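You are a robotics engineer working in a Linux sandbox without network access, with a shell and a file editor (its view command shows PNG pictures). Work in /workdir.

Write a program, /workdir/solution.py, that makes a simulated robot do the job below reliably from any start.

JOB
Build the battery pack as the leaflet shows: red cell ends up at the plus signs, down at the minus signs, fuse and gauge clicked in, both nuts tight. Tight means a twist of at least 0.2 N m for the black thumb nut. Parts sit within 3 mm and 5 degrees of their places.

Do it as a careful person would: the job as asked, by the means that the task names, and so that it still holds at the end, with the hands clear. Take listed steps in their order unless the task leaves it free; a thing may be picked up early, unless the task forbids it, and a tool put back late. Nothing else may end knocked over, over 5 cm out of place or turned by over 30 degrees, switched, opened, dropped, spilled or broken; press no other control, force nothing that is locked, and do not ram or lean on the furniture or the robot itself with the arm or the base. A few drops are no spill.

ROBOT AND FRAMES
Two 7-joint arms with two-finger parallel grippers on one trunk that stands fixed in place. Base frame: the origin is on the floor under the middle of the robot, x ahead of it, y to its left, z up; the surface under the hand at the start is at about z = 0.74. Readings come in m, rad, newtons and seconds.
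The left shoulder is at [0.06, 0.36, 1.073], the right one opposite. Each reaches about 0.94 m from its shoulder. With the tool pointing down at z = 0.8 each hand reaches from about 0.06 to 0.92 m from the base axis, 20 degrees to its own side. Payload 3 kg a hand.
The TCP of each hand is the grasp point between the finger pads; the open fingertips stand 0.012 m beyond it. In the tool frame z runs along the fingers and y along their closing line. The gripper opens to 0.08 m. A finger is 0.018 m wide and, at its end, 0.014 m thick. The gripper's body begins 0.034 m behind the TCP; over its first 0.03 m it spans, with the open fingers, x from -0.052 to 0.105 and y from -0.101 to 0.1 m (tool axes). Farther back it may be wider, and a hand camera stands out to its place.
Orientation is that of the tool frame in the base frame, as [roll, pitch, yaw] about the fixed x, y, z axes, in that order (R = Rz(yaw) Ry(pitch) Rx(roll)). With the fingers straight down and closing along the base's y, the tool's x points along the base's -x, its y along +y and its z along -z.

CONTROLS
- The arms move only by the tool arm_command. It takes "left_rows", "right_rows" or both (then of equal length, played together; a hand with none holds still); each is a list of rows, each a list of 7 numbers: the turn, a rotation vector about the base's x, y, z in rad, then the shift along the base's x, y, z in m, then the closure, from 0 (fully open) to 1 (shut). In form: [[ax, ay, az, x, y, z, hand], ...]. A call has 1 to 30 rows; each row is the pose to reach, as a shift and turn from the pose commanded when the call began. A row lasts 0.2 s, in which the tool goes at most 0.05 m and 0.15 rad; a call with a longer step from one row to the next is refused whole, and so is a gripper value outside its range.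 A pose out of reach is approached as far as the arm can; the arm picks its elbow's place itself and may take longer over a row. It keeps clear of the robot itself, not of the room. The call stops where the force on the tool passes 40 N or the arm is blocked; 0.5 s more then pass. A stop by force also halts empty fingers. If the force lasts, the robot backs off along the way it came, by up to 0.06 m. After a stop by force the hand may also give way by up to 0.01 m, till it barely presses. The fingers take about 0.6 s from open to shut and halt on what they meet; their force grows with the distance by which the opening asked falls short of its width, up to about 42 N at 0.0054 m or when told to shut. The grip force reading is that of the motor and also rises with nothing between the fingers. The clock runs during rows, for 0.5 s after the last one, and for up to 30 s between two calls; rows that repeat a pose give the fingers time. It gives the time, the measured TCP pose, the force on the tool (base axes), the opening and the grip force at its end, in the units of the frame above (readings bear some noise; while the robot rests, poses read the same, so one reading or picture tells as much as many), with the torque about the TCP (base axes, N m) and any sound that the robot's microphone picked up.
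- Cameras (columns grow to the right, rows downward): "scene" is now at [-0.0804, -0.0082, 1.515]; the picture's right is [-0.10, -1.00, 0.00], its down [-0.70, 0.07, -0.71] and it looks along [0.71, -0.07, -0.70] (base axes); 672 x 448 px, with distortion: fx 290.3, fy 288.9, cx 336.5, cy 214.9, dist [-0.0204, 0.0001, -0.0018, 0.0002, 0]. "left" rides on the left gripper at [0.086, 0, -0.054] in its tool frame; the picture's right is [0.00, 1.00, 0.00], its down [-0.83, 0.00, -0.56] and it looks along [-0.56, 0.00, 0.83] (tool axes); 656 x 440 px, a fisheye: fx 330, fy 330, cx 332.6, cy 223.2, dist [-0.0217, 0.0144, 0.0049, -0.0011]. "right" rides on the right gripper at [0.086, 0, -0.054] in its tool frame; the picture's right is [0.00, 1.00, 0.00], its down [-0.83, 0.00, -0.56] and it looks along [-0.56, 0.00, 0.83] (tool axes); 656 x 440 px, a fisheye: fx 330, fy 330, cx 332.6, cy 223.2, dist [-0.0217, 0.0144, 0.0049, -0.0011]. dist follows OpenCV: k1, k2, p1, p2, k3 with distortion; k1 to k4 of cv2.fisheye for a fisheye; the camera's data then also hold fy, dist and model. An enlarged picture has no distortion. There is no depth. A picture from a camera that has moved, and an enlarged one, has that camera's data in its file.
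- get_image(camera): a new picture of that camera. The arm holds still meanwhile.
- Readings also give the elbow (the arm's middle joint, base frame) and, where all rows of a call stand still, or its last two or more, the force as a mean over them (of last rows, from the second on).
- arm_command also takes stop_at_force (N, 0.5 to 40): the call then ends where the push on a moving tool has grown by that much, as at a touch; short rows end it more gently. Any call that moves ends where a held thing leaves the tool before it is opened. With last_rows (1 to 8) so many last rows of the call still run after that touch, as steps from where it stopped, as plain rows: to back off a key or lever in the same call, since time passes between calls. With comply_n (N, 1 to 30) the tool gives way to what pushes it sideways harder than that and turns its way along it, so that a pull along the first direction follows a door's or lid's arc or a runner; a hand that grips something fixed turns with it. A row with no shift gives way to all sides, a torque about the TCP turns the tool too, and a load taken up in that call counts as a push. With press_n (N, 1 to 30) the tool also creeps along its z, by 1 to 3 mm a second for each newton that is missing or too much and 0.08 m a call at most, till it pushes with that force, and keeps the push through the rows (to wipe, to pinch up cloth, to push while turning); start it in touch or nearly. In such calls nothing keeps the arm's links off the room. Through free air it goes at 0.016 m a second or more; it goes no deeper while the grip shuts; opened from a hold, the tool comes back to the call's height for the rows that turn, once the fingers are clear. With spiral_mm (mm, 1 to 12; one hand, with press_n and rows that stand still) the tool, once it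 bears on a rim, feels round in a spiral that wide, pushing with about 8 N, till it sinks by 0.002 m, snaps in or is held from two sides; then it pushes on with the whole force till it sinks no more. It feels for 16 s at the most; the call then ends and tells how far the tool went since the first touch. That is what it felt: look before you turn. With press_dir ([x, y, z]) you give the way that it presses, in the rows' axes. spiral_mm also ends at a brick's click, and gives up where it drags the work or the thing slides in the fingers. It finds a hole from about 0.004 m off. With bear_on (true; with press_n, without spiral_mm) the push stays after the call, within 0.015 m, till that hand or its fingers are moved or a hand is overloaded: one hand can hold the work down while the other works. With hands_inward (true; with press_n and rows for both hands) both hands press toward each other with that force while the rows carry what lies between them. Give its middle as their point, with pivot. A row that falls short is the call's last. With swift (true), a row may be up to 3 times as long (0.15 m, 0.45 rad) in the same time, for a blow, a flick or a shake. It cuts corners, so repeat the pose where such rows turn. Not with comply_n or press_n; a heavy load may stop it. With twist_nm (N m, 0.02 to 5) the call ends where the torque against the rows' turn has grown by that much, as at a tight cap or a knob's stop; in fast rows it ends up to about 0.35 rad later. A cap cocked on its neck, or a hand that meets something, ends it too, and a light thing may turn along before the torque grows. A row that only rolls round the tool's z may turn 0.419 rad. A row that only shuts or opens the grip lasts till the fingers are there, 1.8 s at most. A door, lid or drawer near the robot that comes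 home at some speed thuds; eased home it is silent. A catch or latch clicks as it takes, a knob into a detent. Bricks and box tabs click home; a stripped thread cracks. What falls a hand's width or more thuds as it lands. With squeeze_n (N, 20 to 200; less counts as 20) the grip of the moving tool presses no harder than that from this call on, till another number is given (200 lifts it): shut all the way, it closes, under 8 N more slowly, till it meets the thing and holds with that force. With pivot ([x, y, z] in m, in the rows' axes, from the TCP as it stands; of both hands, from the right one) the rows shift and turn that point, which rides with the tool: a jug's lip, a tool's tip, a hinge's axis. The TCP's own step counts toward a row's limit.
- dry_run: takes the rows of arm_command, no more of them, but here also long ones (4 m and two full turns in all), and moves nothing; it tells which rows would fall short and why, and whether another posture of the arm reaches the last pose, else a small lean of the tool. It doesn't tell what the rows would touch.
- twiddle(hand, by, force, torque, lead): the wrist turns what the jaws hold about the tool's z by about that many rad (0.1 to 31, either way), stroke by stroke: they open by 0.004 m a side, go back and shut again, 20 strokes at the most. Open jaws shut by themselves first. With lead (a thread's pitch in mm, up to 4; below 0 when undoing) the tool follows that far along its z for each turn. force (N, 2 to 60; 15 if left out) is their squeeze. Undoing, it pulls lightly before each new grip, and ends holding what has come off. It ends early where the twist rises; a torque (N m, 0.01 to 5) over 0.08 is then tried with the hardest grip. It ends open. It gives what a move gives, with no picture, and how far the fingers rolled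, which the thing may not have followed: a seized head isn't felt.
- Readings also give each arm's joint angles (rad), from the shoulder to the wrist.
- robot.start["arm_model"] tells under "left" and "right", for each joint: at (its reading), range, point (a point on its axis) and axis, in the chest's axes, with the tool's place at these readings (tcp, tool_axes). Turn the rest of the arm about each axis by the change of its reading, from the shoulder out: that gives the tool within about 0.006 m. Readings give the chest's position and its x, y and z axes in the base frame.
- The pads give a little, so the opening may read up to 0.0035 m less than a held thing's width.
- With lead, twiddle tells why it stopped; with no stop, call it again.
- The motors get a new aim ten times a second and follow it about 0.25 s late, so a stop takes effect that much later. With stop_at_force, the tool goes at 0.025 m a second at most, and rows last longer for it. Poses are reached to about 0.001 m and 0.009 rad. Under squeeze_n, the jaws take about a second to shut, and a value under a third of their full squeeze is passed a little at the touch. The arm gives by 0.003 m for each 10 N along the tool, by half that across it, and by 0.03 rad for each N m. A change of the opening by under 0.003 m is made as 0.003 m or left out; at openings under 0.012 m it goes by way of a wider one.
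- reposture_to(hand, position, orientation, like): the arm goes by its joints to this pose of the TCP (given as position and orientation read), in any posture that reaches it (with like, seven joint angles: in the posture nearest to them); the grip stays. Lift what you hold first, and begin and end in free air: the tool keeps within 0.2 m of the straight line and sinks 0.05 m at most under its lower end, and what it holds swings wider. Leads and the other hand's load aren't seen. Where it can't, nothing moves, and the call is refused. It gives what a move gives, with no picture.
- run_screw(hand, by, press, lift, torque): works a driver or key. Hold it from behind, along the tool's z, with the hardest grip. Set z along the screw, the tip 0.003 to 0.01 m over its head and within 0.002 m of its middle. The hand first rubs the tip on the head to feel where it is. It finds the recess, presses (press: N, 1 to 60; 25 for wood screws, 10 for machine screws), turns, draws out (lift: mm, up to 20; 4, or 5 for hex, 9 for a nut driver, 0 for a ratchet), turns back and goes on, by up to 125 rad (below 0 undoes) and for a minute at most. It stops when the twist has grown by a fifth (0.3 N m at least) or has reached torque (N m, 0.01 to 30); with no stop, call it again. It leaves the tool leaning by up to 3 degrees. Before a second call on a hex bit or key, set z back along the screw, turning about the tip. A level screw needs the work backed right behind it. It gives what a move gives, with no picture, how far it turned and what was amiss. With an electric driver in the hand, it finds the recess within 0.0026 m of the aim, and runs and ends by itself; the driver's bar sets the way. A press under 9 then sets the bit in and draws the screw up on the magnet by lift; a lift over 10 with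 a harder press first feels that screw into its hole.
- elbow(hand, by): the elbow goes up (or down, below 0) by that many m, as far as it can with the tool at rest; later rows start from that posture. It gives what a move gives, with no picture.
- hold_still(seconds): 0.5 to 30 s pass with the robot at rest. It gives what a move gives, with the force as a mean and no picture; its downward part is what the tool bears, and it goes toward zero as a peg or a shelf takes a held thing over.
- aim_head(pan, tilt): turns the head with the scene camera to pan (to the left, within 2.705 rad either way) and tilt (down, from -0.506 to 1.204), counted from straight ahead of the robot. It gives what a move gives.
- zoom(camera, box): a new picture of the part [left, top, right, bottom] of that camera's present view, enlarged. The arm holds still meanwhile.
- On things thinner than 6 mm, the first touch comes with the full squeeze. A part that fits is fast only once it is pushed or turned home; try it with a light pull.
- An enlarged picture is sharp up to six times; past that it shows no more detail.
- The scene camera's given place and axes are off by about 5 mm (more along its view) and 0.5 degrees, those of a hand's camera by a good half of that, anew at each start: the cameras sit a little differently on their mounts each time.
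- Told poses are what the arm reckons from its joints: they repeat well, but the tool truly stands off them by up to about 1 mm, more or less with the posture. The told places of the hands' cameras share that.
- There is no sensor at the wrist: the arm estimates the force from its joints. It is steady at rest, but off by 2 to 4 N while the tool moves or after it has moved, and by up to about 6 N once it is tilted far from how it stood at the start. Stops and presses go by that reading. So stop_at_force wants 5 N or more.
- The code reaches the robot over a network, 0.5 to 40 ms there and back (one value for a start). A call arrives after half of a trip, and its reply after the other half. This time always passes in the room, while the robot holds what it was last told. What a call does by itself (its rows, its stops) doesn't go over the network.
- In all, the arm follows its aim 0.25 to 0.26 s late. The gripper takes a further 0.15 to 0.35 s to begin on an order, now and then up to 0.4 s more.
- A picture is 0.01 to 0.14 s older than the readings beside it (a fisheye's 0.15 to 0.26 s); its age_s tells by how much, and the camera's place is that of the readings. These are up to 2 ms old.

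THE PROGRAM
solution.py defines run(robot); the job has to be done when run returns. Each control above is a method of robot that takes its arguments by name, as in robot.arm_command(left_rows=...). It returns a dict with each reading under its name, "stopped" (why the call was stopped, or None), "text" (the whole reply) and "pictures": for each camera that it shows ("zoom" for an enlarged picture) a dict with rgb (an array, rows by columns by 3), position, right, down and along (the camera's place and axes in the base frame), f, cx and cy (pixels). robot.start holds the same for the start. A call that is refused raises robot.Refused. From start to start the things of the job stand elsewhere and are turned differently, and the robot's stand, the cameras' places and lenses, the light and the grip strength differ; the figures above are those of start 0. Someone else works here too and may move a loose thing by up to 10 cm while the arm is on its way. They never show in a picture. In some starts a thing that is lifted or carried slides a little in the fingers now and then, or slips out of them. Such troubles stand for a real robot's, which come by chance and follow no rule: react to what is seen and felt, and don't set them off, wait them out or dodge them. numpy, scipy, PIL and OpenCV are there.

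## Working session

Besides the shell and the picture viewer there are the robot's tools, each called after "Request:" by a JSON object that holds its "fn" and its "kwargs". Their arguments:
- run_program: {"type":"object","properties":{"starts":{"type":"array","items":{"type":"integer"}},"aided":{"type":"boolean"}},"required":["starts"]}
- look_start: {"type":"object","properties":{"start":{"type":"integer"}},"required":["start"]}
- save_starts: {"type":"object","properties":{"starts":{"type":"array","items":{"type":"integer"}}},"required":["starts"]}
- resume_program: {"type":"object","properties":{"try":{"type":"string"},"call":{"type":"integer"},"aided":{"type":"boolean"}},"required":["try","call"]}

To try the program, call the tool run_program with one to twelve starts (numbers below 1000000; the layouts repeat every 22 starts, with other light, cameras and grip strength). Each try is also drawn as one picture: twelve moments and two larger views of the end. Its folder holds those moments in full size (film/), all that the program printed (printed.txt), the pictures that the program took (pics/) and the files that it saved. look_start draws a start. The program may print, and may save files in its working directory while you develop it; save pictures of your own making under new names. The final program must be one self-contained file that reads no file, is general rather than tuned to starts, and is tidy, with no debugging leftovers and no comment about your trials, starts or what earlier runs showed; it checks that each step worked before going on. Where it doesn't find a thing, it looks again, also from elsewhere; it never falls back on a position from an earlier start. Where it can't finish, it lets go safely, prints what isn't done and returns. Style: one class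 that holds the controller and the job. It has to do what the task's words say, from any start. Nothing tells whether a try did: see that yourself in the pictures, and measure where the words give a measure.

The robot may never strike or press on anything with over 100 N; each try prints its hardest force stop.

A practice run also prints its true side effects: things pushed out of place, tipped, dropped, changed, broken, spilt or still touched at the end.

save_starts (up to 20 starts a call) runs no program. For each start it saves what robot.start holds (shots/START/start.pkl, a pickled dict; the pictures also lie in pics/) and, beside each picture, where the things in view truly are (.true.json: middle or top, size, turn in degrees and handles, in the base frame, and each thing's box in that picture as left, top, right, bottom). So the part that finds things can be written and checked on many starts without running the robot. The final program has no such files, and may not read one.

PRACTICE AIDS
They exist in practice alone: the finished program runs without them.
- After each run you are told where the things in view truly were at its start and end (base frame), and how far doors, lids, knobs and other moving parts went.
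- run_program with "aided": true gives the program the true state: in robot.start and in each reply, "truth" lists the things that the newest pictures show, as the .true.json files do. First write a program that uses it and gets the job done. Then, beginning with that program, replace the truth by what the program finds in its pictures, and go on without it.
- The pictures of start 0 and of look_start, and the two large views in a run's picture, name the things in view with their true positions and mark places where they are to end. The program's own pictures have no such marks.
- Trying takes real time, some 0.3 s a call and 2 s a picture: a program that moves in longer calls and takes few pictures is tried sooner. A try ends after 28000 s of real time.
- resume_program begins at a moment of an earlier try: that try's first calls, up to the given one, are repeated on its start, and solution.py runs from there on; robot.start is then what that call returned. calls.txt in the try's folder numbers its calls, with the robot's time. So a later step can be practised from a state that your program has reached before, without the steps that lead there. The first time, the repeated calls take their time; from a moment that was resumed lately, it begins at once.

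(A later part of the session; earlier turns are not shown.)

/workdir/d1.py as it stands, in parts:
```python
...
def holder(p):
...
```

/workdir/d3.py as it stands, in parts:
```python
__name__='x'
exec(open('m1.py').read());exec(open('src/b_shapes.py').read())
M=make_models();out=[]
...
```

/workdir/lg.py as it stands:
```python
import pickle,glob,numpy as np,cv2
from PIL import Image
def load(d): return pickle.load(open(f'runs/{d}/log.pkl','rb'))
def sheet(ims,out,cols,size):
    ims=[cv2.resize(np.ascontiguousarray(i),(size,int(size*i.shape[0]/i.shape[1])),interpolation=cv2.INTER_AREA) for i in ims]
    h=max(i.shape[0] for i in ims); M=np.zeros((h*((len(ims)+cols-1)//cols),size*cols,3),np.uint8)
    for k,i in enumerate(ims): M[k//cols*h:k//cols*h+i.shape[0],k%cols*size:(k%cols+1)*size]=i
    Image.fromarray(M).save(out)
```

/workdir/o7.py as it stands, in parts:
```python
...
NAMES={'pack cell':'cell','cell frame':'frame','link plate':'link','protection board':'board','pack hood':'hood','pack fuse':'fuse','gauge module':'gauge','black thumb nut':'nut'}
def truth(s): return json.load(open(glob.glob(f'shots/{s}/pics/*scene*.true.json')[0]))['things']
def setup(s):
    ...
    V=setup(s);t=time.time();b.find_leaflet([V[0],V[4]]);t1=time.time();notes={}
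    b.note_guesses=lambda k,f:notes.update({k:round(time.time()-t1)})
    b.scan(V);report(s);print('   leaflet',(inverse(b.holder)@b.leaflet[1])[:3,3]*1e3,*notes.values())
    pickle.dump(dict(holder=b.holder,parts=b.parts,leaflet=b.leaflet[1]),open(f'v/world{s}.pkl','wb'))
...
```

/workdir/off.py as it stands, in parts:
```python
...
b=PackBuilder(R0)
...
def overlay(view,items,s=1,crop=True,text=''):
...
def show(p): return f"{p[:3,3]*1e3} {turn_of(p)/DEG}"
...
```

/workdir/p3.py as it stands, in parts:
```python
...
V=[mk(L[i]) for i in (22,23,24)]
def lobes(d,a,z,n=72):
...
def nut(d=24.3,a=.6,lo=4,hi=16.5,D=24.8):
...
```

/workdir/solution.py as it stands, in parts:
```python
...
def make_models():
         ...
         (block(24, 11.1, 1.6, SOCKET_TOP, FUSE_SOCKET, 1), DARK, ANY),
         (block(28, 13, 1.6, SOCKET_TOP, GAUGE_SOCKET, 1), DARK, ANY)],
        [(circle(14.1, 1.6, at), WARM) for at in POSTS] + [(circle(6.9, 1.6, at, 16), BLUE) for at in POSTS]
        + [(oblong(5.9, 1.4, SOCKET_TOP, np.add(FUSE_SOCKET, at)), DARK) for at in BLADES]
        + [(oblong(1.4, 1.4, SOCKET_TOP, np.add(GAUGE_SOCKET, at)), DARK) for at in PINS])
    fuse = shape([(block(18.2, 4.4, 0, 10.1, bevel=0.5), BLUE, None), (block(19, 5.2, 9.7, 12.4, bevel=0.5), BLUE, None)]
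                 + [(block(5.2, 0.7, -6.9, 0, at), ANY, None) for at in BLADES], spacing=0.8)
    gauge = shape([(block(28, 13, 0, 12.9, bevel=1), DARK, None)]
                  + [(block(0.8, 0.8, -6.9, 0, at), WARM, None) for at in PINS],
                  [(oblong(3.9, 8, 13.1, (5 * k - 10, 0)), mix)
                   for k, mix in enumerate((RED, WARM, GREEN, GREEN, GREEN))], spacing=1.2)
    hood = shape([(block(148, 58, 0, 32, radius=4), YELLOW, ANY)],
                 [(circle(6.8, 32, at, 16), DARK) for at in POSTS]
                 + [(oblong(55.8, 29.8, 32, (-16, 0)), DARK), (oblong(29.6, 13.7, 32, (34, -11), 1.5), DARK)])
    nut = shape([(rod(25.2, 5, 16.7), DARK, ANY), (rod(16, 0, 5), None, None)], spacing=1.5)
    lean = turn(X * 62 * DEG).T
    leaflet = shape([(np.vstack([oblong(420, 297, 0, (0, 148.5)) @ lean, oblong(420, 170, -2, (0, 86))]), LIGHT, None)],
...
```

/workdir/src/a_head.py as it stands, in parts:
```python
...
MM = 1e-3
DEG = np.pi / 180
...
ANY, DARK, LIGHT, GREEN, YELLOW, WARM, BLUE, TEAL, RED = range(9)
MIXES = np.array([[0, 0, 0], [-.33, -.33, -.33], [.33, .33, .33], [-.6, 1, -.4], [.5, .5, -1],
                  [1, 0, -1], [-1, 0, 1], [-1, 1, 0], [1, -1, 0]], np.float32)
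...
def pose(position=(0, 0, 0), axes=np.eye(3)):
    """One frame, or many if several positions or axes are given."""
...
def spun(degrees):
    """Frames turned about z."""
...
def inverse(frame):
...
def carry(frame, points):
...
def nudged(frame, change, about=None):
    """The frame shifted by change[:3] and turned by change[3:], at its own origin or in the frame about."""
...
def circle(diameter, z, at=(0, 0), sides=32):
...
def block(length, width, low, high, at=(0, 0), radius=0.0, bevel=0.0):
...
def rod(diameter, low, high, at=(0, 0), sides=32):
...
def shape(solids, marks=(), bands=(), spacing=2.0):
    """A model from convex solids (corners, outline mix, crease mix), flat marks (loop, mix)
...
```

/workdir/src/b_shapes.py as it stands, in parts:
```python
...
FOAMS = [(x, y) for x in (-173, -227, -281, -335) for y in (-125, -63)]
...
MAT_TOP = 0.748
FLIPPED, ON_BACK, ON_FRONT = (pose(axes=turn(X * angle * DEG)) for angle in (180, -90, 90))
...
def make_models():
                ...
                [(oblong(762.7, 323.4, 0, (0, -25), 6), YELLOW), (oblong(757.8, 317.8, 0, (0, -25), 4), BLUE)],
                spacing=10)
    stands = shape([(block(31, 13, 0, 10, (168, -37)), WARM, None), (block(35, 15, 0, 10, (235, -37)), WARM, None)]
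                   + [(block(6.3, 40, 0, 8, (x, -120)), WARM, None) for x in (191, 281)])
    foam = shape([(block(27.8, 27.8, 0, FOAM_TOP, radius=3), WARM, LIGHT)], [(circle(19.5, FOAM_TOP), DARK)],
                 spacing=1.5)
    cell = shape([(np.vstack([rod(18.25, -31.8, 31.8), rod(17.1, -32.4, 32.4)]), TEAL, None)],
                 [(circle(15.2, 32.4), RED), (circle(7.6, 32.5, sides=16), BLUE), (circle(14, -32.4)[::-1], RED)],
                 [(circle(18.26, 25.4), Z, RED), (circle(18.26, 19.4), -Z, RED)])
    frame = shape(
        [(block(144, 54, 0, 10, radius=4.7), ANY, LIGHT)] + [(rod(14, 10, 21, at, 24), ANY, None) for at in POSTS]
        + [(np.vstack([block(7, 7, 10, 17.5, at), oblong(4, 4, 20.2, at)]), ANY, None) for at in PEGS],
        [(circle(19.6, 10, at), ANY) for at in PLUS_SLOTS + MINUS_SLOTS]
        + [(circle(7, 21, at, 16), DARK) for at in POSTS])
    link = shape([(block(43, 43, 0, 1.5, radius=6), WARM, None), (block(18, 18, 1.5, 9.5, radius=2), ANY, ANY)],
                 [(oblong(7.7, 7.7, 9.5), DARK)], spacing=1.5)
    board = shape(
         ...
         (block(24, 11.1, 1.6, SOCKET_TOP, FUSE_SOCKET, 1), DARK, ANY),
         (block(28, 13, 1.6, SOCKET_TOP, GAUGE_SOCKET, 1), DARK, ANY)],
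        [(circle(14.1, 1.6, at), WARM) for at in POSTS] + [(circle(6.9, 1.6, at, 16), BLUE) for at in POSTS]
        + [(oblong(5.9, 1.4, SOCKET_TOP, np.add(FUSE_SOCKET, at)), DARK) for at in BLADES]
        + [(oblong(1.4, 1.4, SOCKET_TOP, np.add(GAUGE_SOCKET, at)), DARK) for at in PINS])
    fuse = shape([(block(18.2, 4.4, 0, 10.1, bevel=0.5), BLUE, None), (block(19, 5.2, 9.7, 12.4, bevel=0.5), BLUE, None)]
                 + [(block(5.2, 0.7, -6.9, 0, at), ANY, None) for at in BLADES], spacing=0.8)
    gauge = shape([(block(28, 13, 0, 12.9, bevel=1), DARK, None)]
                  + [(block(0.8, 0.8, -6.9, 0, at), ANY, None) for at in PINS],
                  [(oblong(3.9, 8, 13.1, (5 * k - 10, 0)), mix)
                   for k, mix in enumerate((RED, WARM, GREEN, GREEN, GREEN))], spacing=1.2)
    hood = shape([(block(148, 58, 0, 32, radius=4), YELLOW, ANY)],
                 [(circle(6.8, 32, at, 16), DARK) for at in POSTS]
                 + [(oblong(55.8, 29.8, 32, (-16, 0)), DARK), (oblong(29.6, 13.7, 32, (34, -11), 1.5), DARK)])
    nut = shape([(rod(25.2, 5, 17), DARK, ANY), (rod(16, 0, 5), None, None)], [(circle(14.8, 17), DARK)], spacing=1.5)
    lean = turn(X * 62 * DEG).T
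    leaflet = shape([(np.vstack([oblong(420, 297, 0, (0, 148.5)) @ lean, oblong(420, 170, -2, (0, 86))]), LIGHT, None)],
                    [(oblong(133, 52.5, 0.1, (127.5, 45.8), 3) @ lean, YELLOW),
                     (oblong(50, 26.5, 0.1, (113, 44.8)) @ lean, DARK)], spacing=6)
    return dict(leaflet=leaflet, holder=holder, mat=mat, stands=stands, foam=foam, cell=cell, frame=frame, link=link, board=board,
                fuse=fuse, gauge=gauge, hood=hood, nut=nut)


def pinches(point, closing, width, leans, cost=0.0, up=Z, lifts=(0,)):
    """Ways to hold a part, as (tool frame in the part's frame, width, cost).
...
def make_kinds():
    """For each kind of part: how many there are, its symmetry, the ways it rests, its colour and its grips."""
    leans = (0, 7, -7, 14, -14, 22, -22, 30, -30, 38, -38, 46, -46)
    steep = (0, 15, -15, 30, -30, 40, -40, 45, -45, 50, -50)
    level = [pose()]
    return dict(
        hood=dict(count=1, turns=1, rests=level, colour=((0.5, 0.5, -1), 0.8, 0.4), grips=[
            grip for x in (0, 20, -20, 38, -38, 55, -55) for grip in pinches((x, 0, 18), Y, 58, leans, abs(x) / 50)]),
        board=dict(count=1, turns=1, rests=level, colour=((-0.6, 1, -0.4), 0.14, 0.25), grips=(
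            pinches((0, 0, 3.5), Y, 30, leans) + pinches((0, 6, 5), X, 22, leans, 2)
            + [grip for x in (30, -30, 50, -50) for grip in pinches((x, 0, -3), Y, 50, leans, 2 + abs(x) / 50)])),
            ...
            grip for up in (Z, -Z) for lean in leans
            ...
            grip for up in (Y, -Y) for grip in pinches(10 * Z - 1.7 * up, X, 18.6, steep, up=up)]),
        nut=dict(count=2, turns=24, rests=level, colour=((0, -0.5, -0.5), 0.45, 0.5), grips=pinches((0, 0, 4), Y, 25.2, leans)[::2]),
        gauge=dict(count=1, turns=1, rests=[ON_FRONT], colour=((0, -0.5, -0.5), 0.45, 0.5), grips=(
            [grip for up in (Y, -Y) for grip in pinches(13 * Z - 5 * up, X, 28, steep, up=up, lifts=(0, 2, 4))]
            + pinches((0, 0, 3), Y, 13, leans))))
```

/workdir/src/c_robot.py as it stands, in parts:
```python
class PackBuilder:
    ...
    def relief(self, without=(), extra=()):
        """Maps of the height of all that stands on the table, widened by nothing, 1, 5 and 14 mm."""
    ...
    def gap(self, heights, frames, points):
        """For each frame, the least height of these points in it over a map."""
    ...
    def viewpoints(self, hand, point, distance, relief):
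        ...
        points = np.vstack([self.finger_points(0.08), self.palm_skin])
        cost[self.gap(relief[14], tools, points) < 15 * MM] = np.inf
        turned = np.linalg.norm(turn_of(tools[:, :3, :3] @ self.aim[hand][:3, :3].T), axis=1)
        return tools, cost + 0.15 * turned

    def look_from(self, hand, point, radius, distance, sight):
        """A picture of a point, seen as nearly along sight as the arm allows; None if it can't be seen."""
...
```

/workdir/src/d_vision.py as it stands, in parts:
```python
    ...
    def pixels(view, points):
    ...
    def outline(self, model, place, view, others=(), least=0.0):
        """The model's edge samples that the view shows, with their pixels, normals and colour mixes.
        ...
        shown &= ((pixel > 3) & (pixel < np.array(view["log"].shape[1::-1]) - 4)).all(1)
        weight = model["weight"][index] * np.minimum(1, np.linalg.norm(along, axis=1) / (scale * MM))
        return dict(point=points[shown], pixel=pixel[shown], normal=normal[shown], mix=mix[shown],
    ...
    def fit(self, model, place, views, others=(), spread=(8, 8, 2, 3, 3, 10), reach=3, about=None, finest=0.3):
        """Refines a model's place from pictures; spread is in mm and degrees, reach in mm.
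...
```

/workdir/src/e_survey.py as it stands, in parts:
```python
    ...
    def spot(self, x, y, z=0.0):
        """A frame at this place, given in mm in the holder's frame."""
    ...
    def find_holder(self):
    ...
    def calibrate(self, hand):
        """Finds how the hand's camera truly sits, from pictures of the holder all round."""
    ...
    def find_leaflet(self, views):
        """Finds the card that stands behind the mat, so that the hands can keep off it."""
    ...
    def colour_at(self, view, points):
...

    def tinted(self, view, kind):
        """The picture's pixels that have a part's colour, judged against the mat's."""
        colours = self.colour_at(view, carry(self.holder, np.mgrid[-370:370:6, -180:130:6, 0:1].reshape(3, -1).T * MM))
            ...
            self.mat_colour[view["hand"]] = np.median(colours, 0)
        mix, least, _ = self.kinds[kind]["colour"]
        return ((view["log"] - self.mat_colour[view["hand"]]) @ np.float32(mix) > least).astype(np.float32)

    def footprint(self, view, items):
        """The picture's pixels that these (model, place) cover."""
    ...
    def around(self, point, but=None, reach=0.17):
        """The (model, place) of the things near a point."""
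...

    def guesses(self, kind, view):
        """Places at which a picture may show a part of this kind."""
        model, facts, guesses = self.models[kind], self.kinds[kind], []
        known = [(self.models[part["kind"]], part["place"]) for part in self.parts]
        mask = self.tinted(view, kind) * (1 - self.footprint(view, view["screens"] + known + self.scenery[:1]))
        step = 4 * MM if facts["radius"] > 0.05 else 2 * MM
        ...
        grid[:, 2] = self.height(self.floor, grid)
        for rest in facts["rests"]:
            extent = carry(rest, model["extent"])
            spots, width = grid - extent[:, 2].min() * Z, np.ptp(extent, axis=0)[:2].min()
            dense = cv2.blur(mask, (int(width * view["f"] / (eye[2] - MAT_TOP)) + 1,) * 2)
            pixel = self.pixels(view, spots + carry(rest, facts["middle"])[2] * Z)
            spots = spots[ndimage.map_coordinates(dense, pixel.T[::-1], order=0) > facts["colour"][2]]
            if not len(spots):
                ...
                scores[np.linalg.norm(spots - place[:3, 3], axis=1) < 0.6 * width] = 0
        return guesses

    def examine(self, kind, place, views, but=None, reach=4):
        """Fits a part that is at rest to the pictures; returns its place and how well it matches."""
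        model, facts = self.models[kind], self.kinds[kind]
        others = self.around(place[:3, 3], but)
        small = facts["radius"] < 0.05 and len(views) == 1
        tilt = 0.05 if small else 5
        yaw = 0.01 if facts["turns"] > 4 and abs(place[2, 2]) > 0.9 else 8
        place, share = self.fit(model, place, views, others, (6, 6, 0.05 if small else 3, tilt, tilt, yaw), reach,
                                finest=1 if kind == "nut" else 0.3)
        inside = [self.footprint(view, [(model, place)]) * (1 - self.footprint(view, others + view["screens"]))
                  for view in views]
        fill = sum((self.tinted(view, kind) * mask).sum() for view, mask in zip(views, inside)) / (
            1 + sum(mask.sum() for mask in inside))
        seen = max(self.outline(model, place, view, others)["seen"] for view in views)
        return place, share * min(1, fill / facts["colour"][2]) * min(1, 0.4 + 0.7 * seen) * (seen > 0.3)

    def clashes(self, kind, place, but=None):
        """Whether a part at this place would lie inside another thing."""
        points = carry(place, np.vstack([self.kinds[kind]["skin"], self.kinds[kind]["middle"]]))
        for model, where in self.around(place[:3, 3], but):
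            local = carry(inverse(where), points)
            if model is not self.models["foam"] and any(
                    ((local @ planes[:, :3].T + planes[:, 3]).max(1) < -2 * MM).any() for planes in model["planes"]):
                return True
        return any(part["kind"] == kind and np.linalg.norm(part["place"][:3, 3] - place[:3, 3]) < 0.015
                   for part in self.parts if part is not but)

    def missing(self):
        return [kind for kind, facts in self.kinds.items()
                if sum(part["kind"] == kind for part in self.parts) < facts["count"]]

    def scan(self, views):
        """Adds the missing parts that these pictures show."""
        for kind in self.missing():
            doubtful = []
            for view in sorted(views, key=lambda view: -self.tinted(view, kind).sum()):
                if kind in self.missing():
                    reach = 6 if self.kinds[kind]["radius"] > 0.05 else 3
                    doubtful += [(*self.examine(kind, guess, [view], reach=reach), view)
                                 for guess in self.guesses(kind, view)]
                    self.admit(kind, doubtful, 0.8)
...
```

View /workdir/v/a.png

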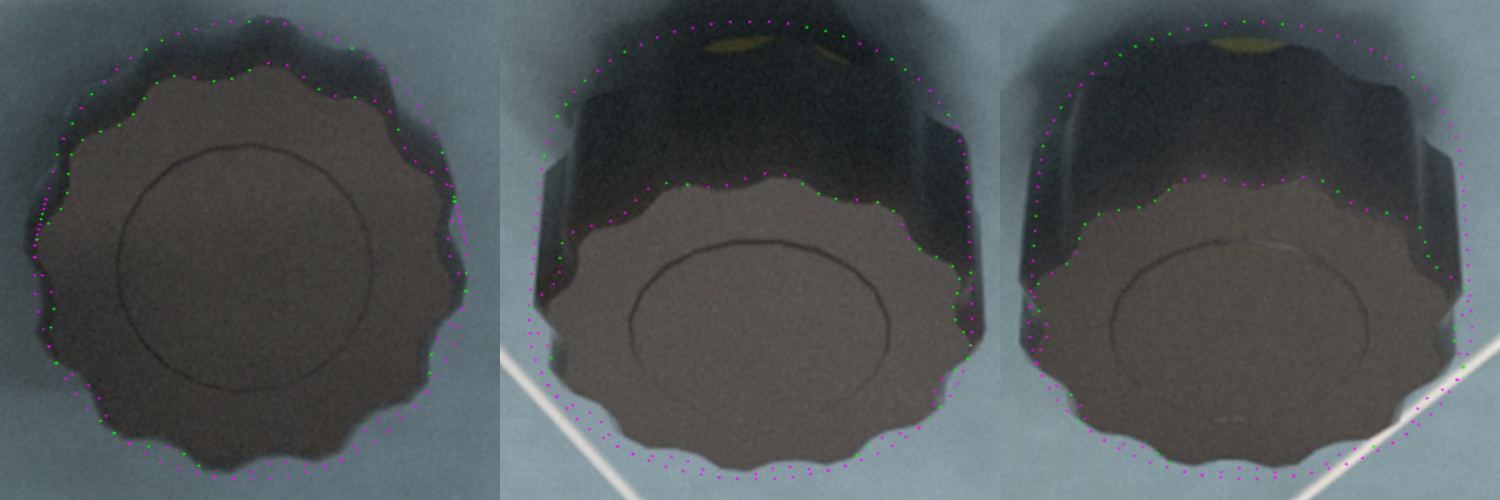

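```bash
cd /workdir; export OMP_NUM_THREADS=1; python - <<'EOF'
s=open('p3.py').read()
s=s[:s.index('v=V[0]')]
s+='''
v=V[0];p=pose((.76615,-.2799,.748),spun(23.2)[:3,:3])
for d,a in ((22.8,.5),(23.2,.5),(23.5,.5),(23.5,.6),(23.8,.6),(23.2,.6),(23.2,.4)):
    print(d,a,[round(b.fit(nut(d,a),p,[v],(),(6,6,.01,.01,.01,8),3,finest=.3)[1],2) for v in V])
ims=[]
m=shape([(np.vstack([rod(25.9,5.5,15,sides=12),circle(22,16.4,sides=12)]),DARK,None),(rod(16,0,5.5),None,None)],[(lobes(23.4,.55,16.5),ANY)],spacing=1.2)
for v in V:
    q,s=b.fit(m,p,[v],(),(6,6,.01,.01,.01,8),3);print(show(q),s)
    ims.append(overlay(v,[(m,q)],2))
sheet(ims,'v/a.png',3,500)
'''
open('p3.py','w').write(s)
EOF
python p3.py
```

```text
22.8 0.5 [np.float64(0.29), np.float64(0.34), np.float64(0.33)]
23.2 0.5 [np.float64(0.48), np.float64(0.62), np.float64(0.66)]
23.5 0.5 [np.float64(0.47), np.float64(0.64), np.float64(0.43)]
23.5 0.6 [np.float64(0.48), np.float64(0.63), np.float64(0.44)]
23.8 0.6 [np.float64(0.54), np.float64(0.38), np.float64(0.29)]
23.2 0.6 [np.float64(0.45), np.float64(0.65), np.float64(0.68)]
23.2 0.4 [np.float64(0.33), np.float64(0.52), np.float64(0.48)]
[ 765.78 -280.18  748.  ] [ 0.   -0.   23.06] 0.40519345874500773
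[ 768.4  -281.45  748.  ] [-0.   -0.   22.59] 0.4795391566499739
[ 763.47 -279.87  748.  ] [ 0.    0.   21.46] 0.3622556515481174
```

View /workdir/v/a.png

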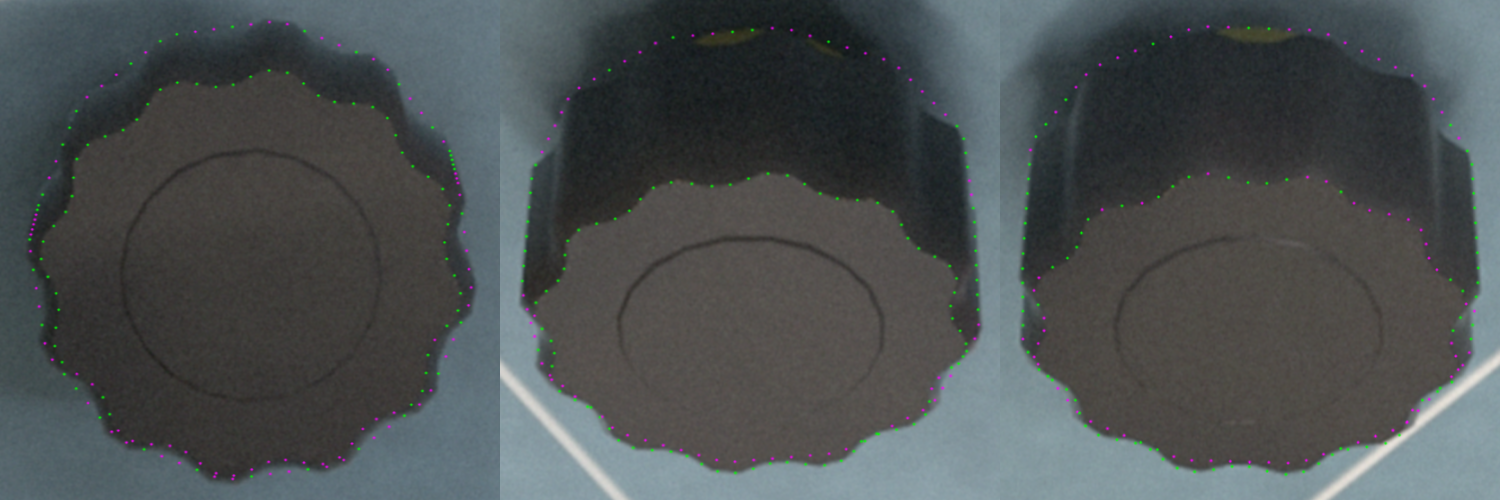

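```bash
cd /workdir; export OMP_NUM_THREADS=1; python - <<'EOF'
import re
def sub(f,a,b,n=1):
    s=open(f).read(); assert a in s,(f,a); open(f,'w').write(s.replace(a,b,n))
f='src/b_shapes.py'
sub(f,'''    nut = shape([(rod(25.2, 5, 17), DARK, ANY), (rod(16, 0, 5), None, None)], [(circle(14.8, 17), DARK)], spacing=1.5)
''','''    lobes = circle(1, 0, sides=72) * np.resize(23.5 - 1.2 * np.cos(np.arange(6) * np.pi / 3), (72, 1)) + 16.5 * Z
    knob = carry(spun(15), np.vstack([rod(25.7, 5.5, 15, sides=12), circle(22, 16.4, sides=12)]))
    nut = shape([(knob, DARK, None), (rod(16, 0, 5.5), None, None)], [(lobes, ANY)], spacing=1.3)
''')
sub(f,"nut=dict(count=2, turns=24, rests=level, colour=((0, -0.5, -0.5), 0.45, 0.5), grips=pinches((0, 0, 4), Y, 25.2, leans)[::2]),",
"nut=dict(count=2, turns=12, rests=level, colour=((0, -0.5, -0.5), 0.45, 0.5),\n                 grips=pinches((0, 0, 4), Y, 25.2, leans)[::2]),")
sub(f,"(block(0.8, 0.8, -6.9, 0, at), ANY, None)","(block(0.8, 0.8, -6.9, 0, at), WARM, None)")
sub(f,"[(circle(18.26, 25.4), Z, RED), (circle(18.26, 19.4), -Z, RED)])","[(circle(18.26, 25.2), Z, RED), (circle(18.26, 19.4), -Z, RED)])")
f='src/d_vision.py'
sub(f,'np.minimum(1, np.linalg.norm(along, axis=1) / (scale * MM))','np.minimum(1, np.linalg.norm(along, axis=1) / (scale * MM)) ** 2')
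f='src/c_robot.py'
sub(f,'''        cost[self.gap(relief[14], tools, points) < 15 * MM] = np.inf
''','''        lowest = carry(tools, points)[..., 2].min(1)
        cost[(self.gap(relief[14], tools, points) < 15 * MM) | (lowest < MAT_TOP + 0.075)] = np.inf
''')
f='src/e_survey.py'
s=open(f).read()
s=s[:s.index('    def examine(')]
s+='''    def examine(self, kind, place, views, but=None, reach=4):
        """Fits a part that is at rest to the pictures; returns its place and how well it matches."""
        model, facts = self.models[kind], self.kinds[kind]
        others = self.around(place[:3, 3], but)
        rise, tilt = (0.05, 0.05) if facts["radius"] < 0.05 and len(views) == 1 else (3, 6)
        yaw = 0.01 if kind == "cell" and abs(place[2, 2]) > 0.9 else 8
        place, share = self.fit(model, place, views, others, (6, 6, rise, tilt, tilt, yaw), reach,
                                finest=0.6 if kind == "nut" else 0.3)
        top = carry(place, model["extent"])[:, 2].max()
        taller = [(other, where) for other, where in others if carry(where, other["extent"])[:, 2].max() > top]
        inside = [self.footprint(view, [(model, place)]) * (1 - self.footprint(view, taller + view["screens"]))
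                  for view in views]
        fill = sum((self.tinted(view, kind) * mask).sum() for view, mask in zip(views, inside)) / (
            1 + sum(mask.sum() for mask in inside))
        seen = max(self.outline(model, place, view, others)["seen"] for view in views)
        if seen < 0.3 or kind == "cell" and not self.right_way_round(place, views[0]):
            return place, 0.0
        return place, share * min(1, fill / facts["colour"][2]) * min(1, 0.5 + 0.7 * seen)

    def right_way_round(self, place, view):
        """Whether the end of a cell that faces the camera is red just if it should be."""
        end = np.sign(carry(inverse(place), view["pose"][:3, 3])[2])
        colours = self.colour_at(view, carry(place, circle(11.4, 32.4 * end) * MM))
        return abs(place[2, 2]) < 0.9 or (np.median(colours @ MIXES[RED]) > 0.25) == (end > 0)

    def clashes(self, kind, place, but=None):
        """Whether a part at this place would lie inside another thing."""
        points = carry(place, np.vstack([self.kinds[kind]["skin"], self.kinds[kind]["middle"]]))
        for model, where in self.around(place[:3, 3], but):
            local = carry(inverse(where), points)
            if model is not self.models["foam"] and any(
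                    ((local @ planes[:, :3].T + planes[:, 3]).max(1) < -3 * MM).any() for planes in model["planes"]):
                return True
        return any(part["kind"] == kind and np.linalg.norm(part["place"][:3, 3] - place[:3, 3]) < 0.015
                   for part in self.parts if part is not but)

    def missing(self):
        return [kind for kind, facts in self.kinds.items()
                if sum(part["kind"] == kind for part in self.parts) < facts["count"]]

    def middle(self, kind, place):
        return carry(place, self.kinds[kind]["middle"])

    def look(self, point, radius, distance, sight):
        """A picture of a point by the hand on its side, or else by the other."""
        for hand in sorted(self.SIDES, key=lambda hand: -self.SIDES[hand] * point[1]):
            view = None if self.held[hand] else self.look_from(hand, point, radius, distance, sight)
            if view:
                return view
        return None

    def study(self, kind, place, but=None):
        """Looks closely from two sides; returns how the part lies there and how well that matches."""
        facts, middle = self.kinds[kind], self.middle(kind, place)
        views = [self.look(middle, facts["radius"] + 0.02, 0.2, (0.45, side, -1)) for side in (0.55, -0.55)]
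        views = [view for view in views if view]
        if not views:
            return place, 0.0
        guesses = [place] + [guess for view in views for guess in self.guesses(kind, view, but)]
        best = max((self.examine(kind, guess, views, but) for guess in guesses), key=lambda finding: finding[1])
        if kind == "gauge":
            body = best[0] @ pose(6.5 * MM * Z)
            guesses = [nudged(best[0], np.append(0 * X, X * roll * DEG), body) @ half
                       for roll in (0, 90, 180, 270) for half in spun([0, 180])]
            best = max([best] + [self.examine(kind, guess, views, but, 2) for guess in guesses],
                       key=lambda finding: finding[1])
        return best

    def scan(self, views):
        """Adds the missing parts that these pictures show; small and doubtful ones get a closer look."""
        findings = {kind: [] for kind in self.missing()}
        for kind, found in findings.items():
            for view in sorted(views, key=lambda view: -self.tinted(view, kind).sum()):
                if kind in self.missing():
                    reach = 6 if self.kinds[kind]["radius"] > 0.05 else 3
                    found += [self.examine(kind, guess, [view], reach=reach) for guess in self.guesses(kind, view)]
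                    found.sort(key=lambda finding: -finding[1])
                    self.admit(kind, found, 0.8)
            self.admit(kind, found, 0.6)
        for kind, found in findings.items():
            tried = []
            for place, match in found:
                middle = self.middle(kind, place)
                if match > 0.2 and len(tried) < 3 and kind in self.missing() and not self.clashes(kind, place) \\
                        and all(np.linalg.norm(middle - other) > 0.02 for other in tried):
                    tried.append(middle)
                    self.admit(kind, [self.study(kind, place)], 0.45, studied=True)

    def admit(self, kind, findings, least, studied=False):
        for place, match in findings if studied or kind not in ("fuse", "gauge") else []:
            if match > least and kind in self.missing() and not self.clashes(kind, place):
                self.parts.append(dict(kind=kind, place=place, built=False, match=match))

    def survey(self):
        self.find_holder()
        views = []
        for hand, columns in (("right", (120, 380)), ("left", (-100, -310))):
            self.calibrate(hand)
            for column, y in ((0, 80), (1, 80), (1, -95), (0, -95)):
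                views.append(self.look_from(hand, self.spot(columns[column], y, 10)[:3, 3], 0.18, 0.32, (0.3, 0, -1)))
        self.find_leaflet([view for view in views[::4] if view])
        self.scan([view for view in views if view])
        self.seek(self.holder[:3, 3])

    def seek(self, point):
        """Looks for what is missing from ever other places, beginning over this point."""
        stations = [self.spot(x, y)[:3, 3] for x in range(-420, 500, 180) for y in (110, -30, -170)]
        stations.sort(key=lambda station: np.linalg.norm(station - point))
        looks = [(point, (0.3, side, -1)) for side in (0, 0.6, -0.6)]
        for point, sight in looks + [(station, (0.1, side, -1)) for side in (0, 0.5) for station in stations]:
            if self.missing():
                self.scan([view for view in [self.look(point, 0.15, 0.28, sight)] if view])
'''
s=s.replace('def guesses(self, kind, view):','def guesses(self, kind, view, but=None):').replace('known = [(self.models[part["kind"]], part["place"]) for part in self.parts]','known = [(self.models[part["kind"]], part["place"]) for part in self.parts if part is not but]')
open(f,'w').write(s)
s=open('o7.py').read()
s=s.replace("    b.note_guesses=lambda k,f:notes.update({k:round(time.time()-t1)})\n","    b.study=lambda k,p:(notes.setdefault(k,[]).append(1),(p,.46))[1]\n").replace("*notes.values())","notes,round(time.time()-t1))")
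open('o7.py','w').write(s)
EOF
(python o7.py 0 1 2 3 4 > /tmp/a.txt 2>&1 &  python o7.py 5 6 7 8 9 10 > /tmp/b.txt 2>&1; wait); cat /tmp/a.txt /tmp/b.txt
```

```text
0 ho0.96 bo0.76 fr0.80 ce0.91 ce0.78 ce0.76 ce0.70 ce0.68 ce0.65 ce0.64 ce0.63 li0.95 li0.93 nu0.81 nu0.84 fu0.46 ga0.46 MISSING []
   leaflet [ 81.16 190.17  -6.53] {'fuse': [1], 'gauge': [1]} 25
1 ho0.98 bo0.78 fr0.87 ce0.82 ce0.83 ce0.80 ce0.74 ce0.70 ce0.69 ce0.67 ce0.67 li0.95 li0.92 nu0.83 nu0.79 fu0.46 ga0.46 MISSING []
   leaflet [ 44.1  191.12  -4.95] {'fuse': [1], 'gauge': [1]} 22
2 ho0.98 bo0.87 fr0.90 ce0.81 ce0.80 ce0.77 ce0.75 ce0.74 ce0.73 ce0.62 ce0.61 li0.89 li0.91 nu0.87 nu0.83 fu0.46 ga0.46 MISSING []
   leaflet [ 30.04 173.35  -4.48] {'fuse': [1], 'gauge': [1]} 21
3 ho0.98 bo0.82 fr0.90 ce0.82 ce0.82 ce0.77 ce0.71 ce0.70 ce0.68 ce0.63 li0.92 li0.95 nu0.86 nu0.80 fu0.46 ga0.46!!(7,-180) MISSING ['cell']
   leaflet [ 19.71 190.05  -4.  ] {'fuse': [1], 'gauge': [1]} 21
4 ho0.98 bo0.81 fr0.87 ce0.87 ce0.79 ce0.76 ce0.75 ce0.71 ce0.70 ce0.64 ce0.62 li0.96 li0.89 nu0.83 nu0.81 fu0.46 ga0.46!!(7,-1) MISSING []
   leaflet [-27.23 189.69  -2.38] {'fuse': [1], 'gauge': [1]} 20
5 ho0.81 bo0.85 fr0.83 ce0.82 ce0.79 ce0.78 ce0.73 ce0.70 ce0.67 ce0.65 ce0.64 li0.86 li0.91 nu0.85 nu0.84 fu0.46 ga0.46!!(413,-67) MISSING []
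   leaflet [-33.22 195.04  -7.46] {'fuse': [1], 'gauge': [1]} 21
6 ho0.98 bo0.89 fr0.93 ce0.82 ce0.78 ce0.74 ce0.68 ce0.68 ce0.65 ce0.64 ce0.63 li0.87 li0.93 nu0.84 nu0.85 fu0.46 ga0.46!!(8,180) MISSING []
   leaflet [  2.54 196.2   -2.58] {'fuse': [1], 'gauge': [1]} 20
7 ho0.98 bo0.92 fr0.83 ce0.81 ce0.76 ce0.73 ce0.69 ce0.69 ce0.66 ce0.64 li0.89 li0.88 nu0.84 nu0.81 ce0.46 fu0.46 ga0.46 MISSING []
   leaflet [-15.01 163.62  -4.83] {'cell': [1], 'fuse': [1], 'gauge': [1]} 24
8 ho0.98 bo0.90 fr0.80 ce0.81 ce0.83 ce0.78 ce0.72 ce0.69 ce0.66 ce0.61 li0.88 li0.87 nu0.89 nu0.73 ce0.46 fu0.46 ga0.46 MISSING []
   leaflet [ 43.14 188.33  -4.98] {'cell': [1], 'fuse': [1], 'gauge': [1]} 28
9 ho0.80 bo0.92 fr0.92 ce0.81 ce0.83 ce0.81 ce0.75 ce0.74 ce0.69 ce0.67 ce0.61 li0.97 li0.81 nu0.86 nu0.85 fu0.46 ga0.46!!(481,-112) MISSING []
   leaflet [-82.82 184.67  -3.27] {'fuse': [1], 'gauge': [1]} 22
10 ho0.85 bo0.84 fr0.85 ce0.81 ce0.80 ce0.79 ce0.75 ce0.71 ce0.68 ce0.67 ce0.60 li0.81 li0.95 nu0.86 nu0.82 fu0.46 ga0.46!!(4,-8) MISSING []
   leaflet [-50.5  199.94  -4.78] {'fuse': [1], 'gauge': [1]} 18
```

```bash
cd /workdir; export OMP_NUM_THREADS=1; cat > p4.py <<'EOF'
__name__='x';exec(open('o7.py').read())
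ims=[]
for s in (5,9,3):
    V=setup(s);b.parts=pickle.load(open(f'v/world{s}.pkl','rb'))['parts']
    b.parts=[p for p in b.parts if p['kind']!='gauge']
    k='gauge' if s!=3 else 'cell'
    T=[t for t in truth(s) if NAMES[t['name']]==k and all(np.linalg.norm(p['place'][:3,3]-t['centre'])>.01 for p in b.parts)];print(T)
    for v in V:
        u=b.pixels(v,np.array(T[0]['centre']))
        if u.min()>0 and u.max()<655:
            F=[b.examine(k,g,[v],reach=3) for g in b.guesses(k,v)]
            print([(round(float(m),2),int(np.linalg.norm(p[:3,3]-T[0]['centre'])*1e3)) for p,m in F])
            ims.append(cv2.getRectSubPix(v['rgb'],(200,200),tuple(map(float,u))))
sheet(ims,'v/a.png',6,260)
EOF
python p4.py
```

```text
[{'name': 'gauge module', 'centre': [0.707, -0.494, 0.752], 'size': [0.028, 0.013, 0.02], 'yaw': 42.0, 'tilt': 104, 'foot_top_z': [0.74, 0.763], 'box': [458, 214, 469, 224]}]
[(0.56, 445), (0.46, 443), (0.52, 490)]
[(0.54, 6), (0.33, 13), (0.41, 12)]
[{'name': 'gauge module', 'centre': [0.874, -0.245, 0.751], 'size': [0.028, 0.013, 0.02], 'yaw': 170.0, 'tilt': 93, 'foot_top_z': [0.74, 0.763]}]
[(0.55, 10), (0.49, 7), (0.45, 416)]
[(0.53, 4), (0.34, 8), (0.39, 226)]
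[(0.42, 5), (0.42, 10), (0.47, 362)]
[(0.67, 154), (0.46, 10), (0.6, 207)]
[{'name': 'pack cell', 'centre': [0.55, 0.181, 0.78], 'size': [0.018, 0.018, 0.065], 'yaw': -90.0, 'tilt': 180, 'foot_top_z': [0.748, 0.813], 'box': [215, 219, 226, 235]}]
[]
[(0.0, 11), (0.0, 6), (0.0, 11)]
```

View /workdir/v/a.png

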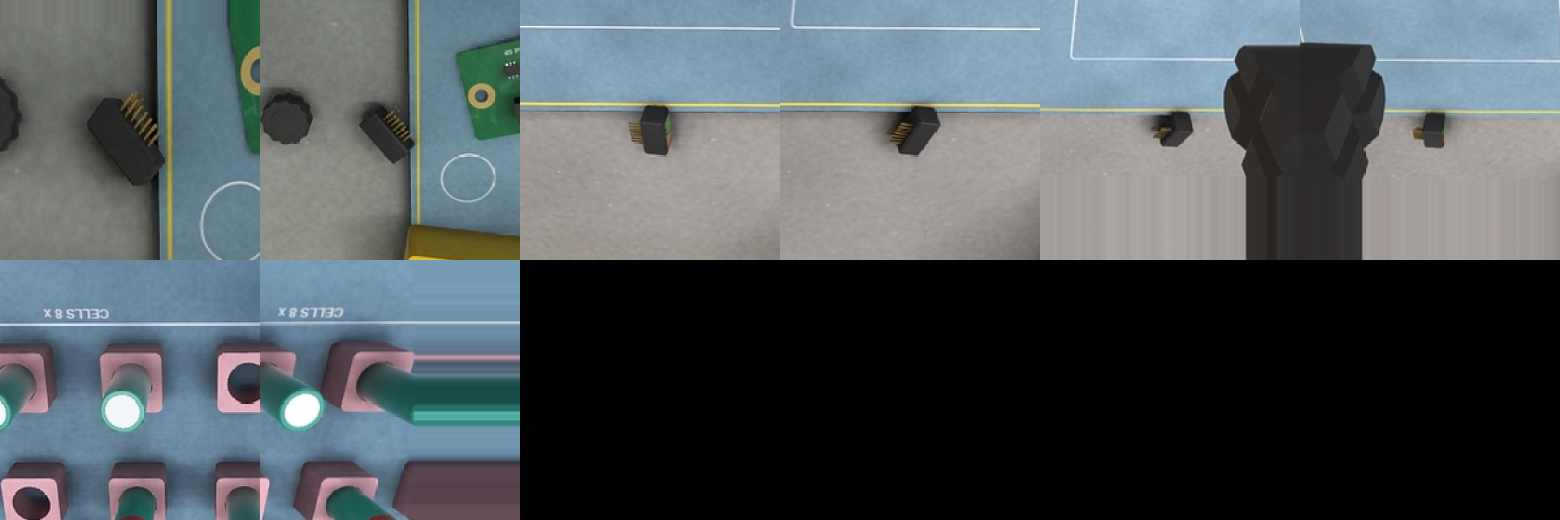

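```bash
cd /workdir; export OMP_NUM_THREADS=1; cat > ed.py <<'EOF'
def sub(f,a,b,n=1):
    f=f if '/' in f or '.' in f else __import__('glob').glob(f'/workdir/src/{f}_*.py')[0]
    s=open(f).read(); assert a in s,(f,a); open(f,'w').write(s.replace(a,b,n))
def cut(f,a,z,b):
    """replace from a up to (not including) z"""
    f=f if '/' in f or '.' in f else __import__('glob').glob(f'/workdir/src/{f}_*.py')[0]
    s=open(f).read(); i=s.index(a); j=s.index(z,i+1) if z else len(s); open(f,'w').write(s[:i]+b+s[j:])
EOF
python - <<'EOF'
from ed import *
import re
s=open('src/b_shapes.py').read()
s=re.sub(r'colour=\((\([^)]*\), [\d.]+, [\d.]+)\)',r'colours=[(\1)]',s)
s=s.replace('rests=[ON_FRONT], colours=[((0, -0.5, -0.5), 0.45, 0.5)], grips=(','rests=[ON_FRONT],\n                   colours=[((0, -0.5, -0.5), 0.45, 0.45), ((0.7, 0.3, -1), 0.75, 0.03)], grips=(')
s=s.replace('colours=[((-1, 1, 0), 0.2, 0.1)]','colours=[((-1, 1, 0), 0.12, 0.1)]')
open('src/b_shapes.py','w').write(s)
sub('e','''    def tinted(self, view, kind):
        """The picture's pixels that have a part's colour, judged against the mat's."""''','''    def tinted(self, view, colour):
        """The picture's pixels that have a colour (mix, least value, share), judged against the mat's."""''')
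sub('e','''        mix, least, _ = self.kinds[kind]["colour"]
        return ((view["log"] - self.mat_colour[view["hand"]]) @ np.float32(mix) > least).astype(np.float32)''','''        return np.float32((view["log"] - self.mat_colour[view["hand"]]) @ np.float32(colour[0]) > colour[1])''')
sub('e','''        mask = self.tinted(view, kind) * (1''','''        colour = facts["colours"][0]
        mask = self.tinted(view, colour) * (1''')
sub('e','> facts["colour"][2]]','> colour[2]]')
sub('e','''        for rest in facts["rests"]:
''','''        for rest in facts["rests"]:
            if kind == "cell":
                guesses += [self.spot(*at, 32.5) @ rest for at in FOAMS]
''')
sub('e','''        return guesses

''','''        return [guess for guess in guesses if abs(self.pixels(view, guess[:3, 3]) / mask.shape[::-1] - 0.5).max() < 0.55]

''')
sub('e','''        fill = sum((self.tinted(view, kind) * mask).sum() for view, mask in zip(views, inside)) / (
            1 + sum(mask.sum() for mask in inside))
''','''        fill = min(sum((self.tinted(view, colour) * mask).sum() for view, mask in zip(views, inside)) / colour[2]
                   for colour in facts["colours"]) / (1 + sum(mask.sum() for mask in inside))
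''')
sub('e','min(1, fill / facts["colour"][2])','min(1, fill)')
sub('e','-self.tinted(view, kind).sum()','-self.tinted(view, self.kinds[kind]["colours"][0]).sum()')
sub('e','self.admit(kind, found, 0.6)','self.admit(kind, found, 0.57)')
EOF
(python o7.py 3 5 > /tmp/a.txt 2>&1 &  python o7.py 8 9  > /tmp/b.txt 2>&1; wait); cat /tmp/a.txt /tmp/b.txt
```

```text
3 ho0.98 bo0.82 fr0.90 ce0.82 ce0.82 ce0.77 ce0.71 ce0.70 ce0.69 ce0.68 ce0.63 li0.92 li0.95 nu0.86 nu0.80 fu0.46 ga0.46 MISSING []
   leaflet [ 19.71 190.05  -4.  ] {'fuse': [1], 'gauge': [1]} 23
5 ho0.81 bo0.85 fr0.83 ce0.82 ce0.79 ce0.78 ce0.73 ce0.70 ce0.67 ce0.67 ce0.64 li0.86 li0.91 nu0.85 nu0.84 fu0.46 ga0.46!!(413,-67) MISSING []
   leaflet [-33.22 195.04  -7.46] {'fuse': [1], 'gauge': [1]} 24
8 ho0.98 bo0.90 fr0.80 ce0.81 ce0.83 ce0.78 ce0.72 ce0.69 ce0.66 ce0.61 ce0.58 li0.88 li0.87 nu0.89 nu0.73 fu0.46 ga0.46 MISSING []
   leaflet [ 43.14 188.33  -4.98] {'fuse': [1], 'gauge': [1]} 32
9 ho0.80 bo0.92 fr0.92 ce0.81 ce0.83 ce0.81 ce0.75 ce0.74 ce0.69 ce0.67 ce0.61 li0.97 li0.81 nu0.86 nu0.85 fu0.46 ga0.46!!(278,-121) MISSING []
   leaflet [-82.82 184.67  -3.27] {'fuse': [1], 'gauge': [1]} 23
```

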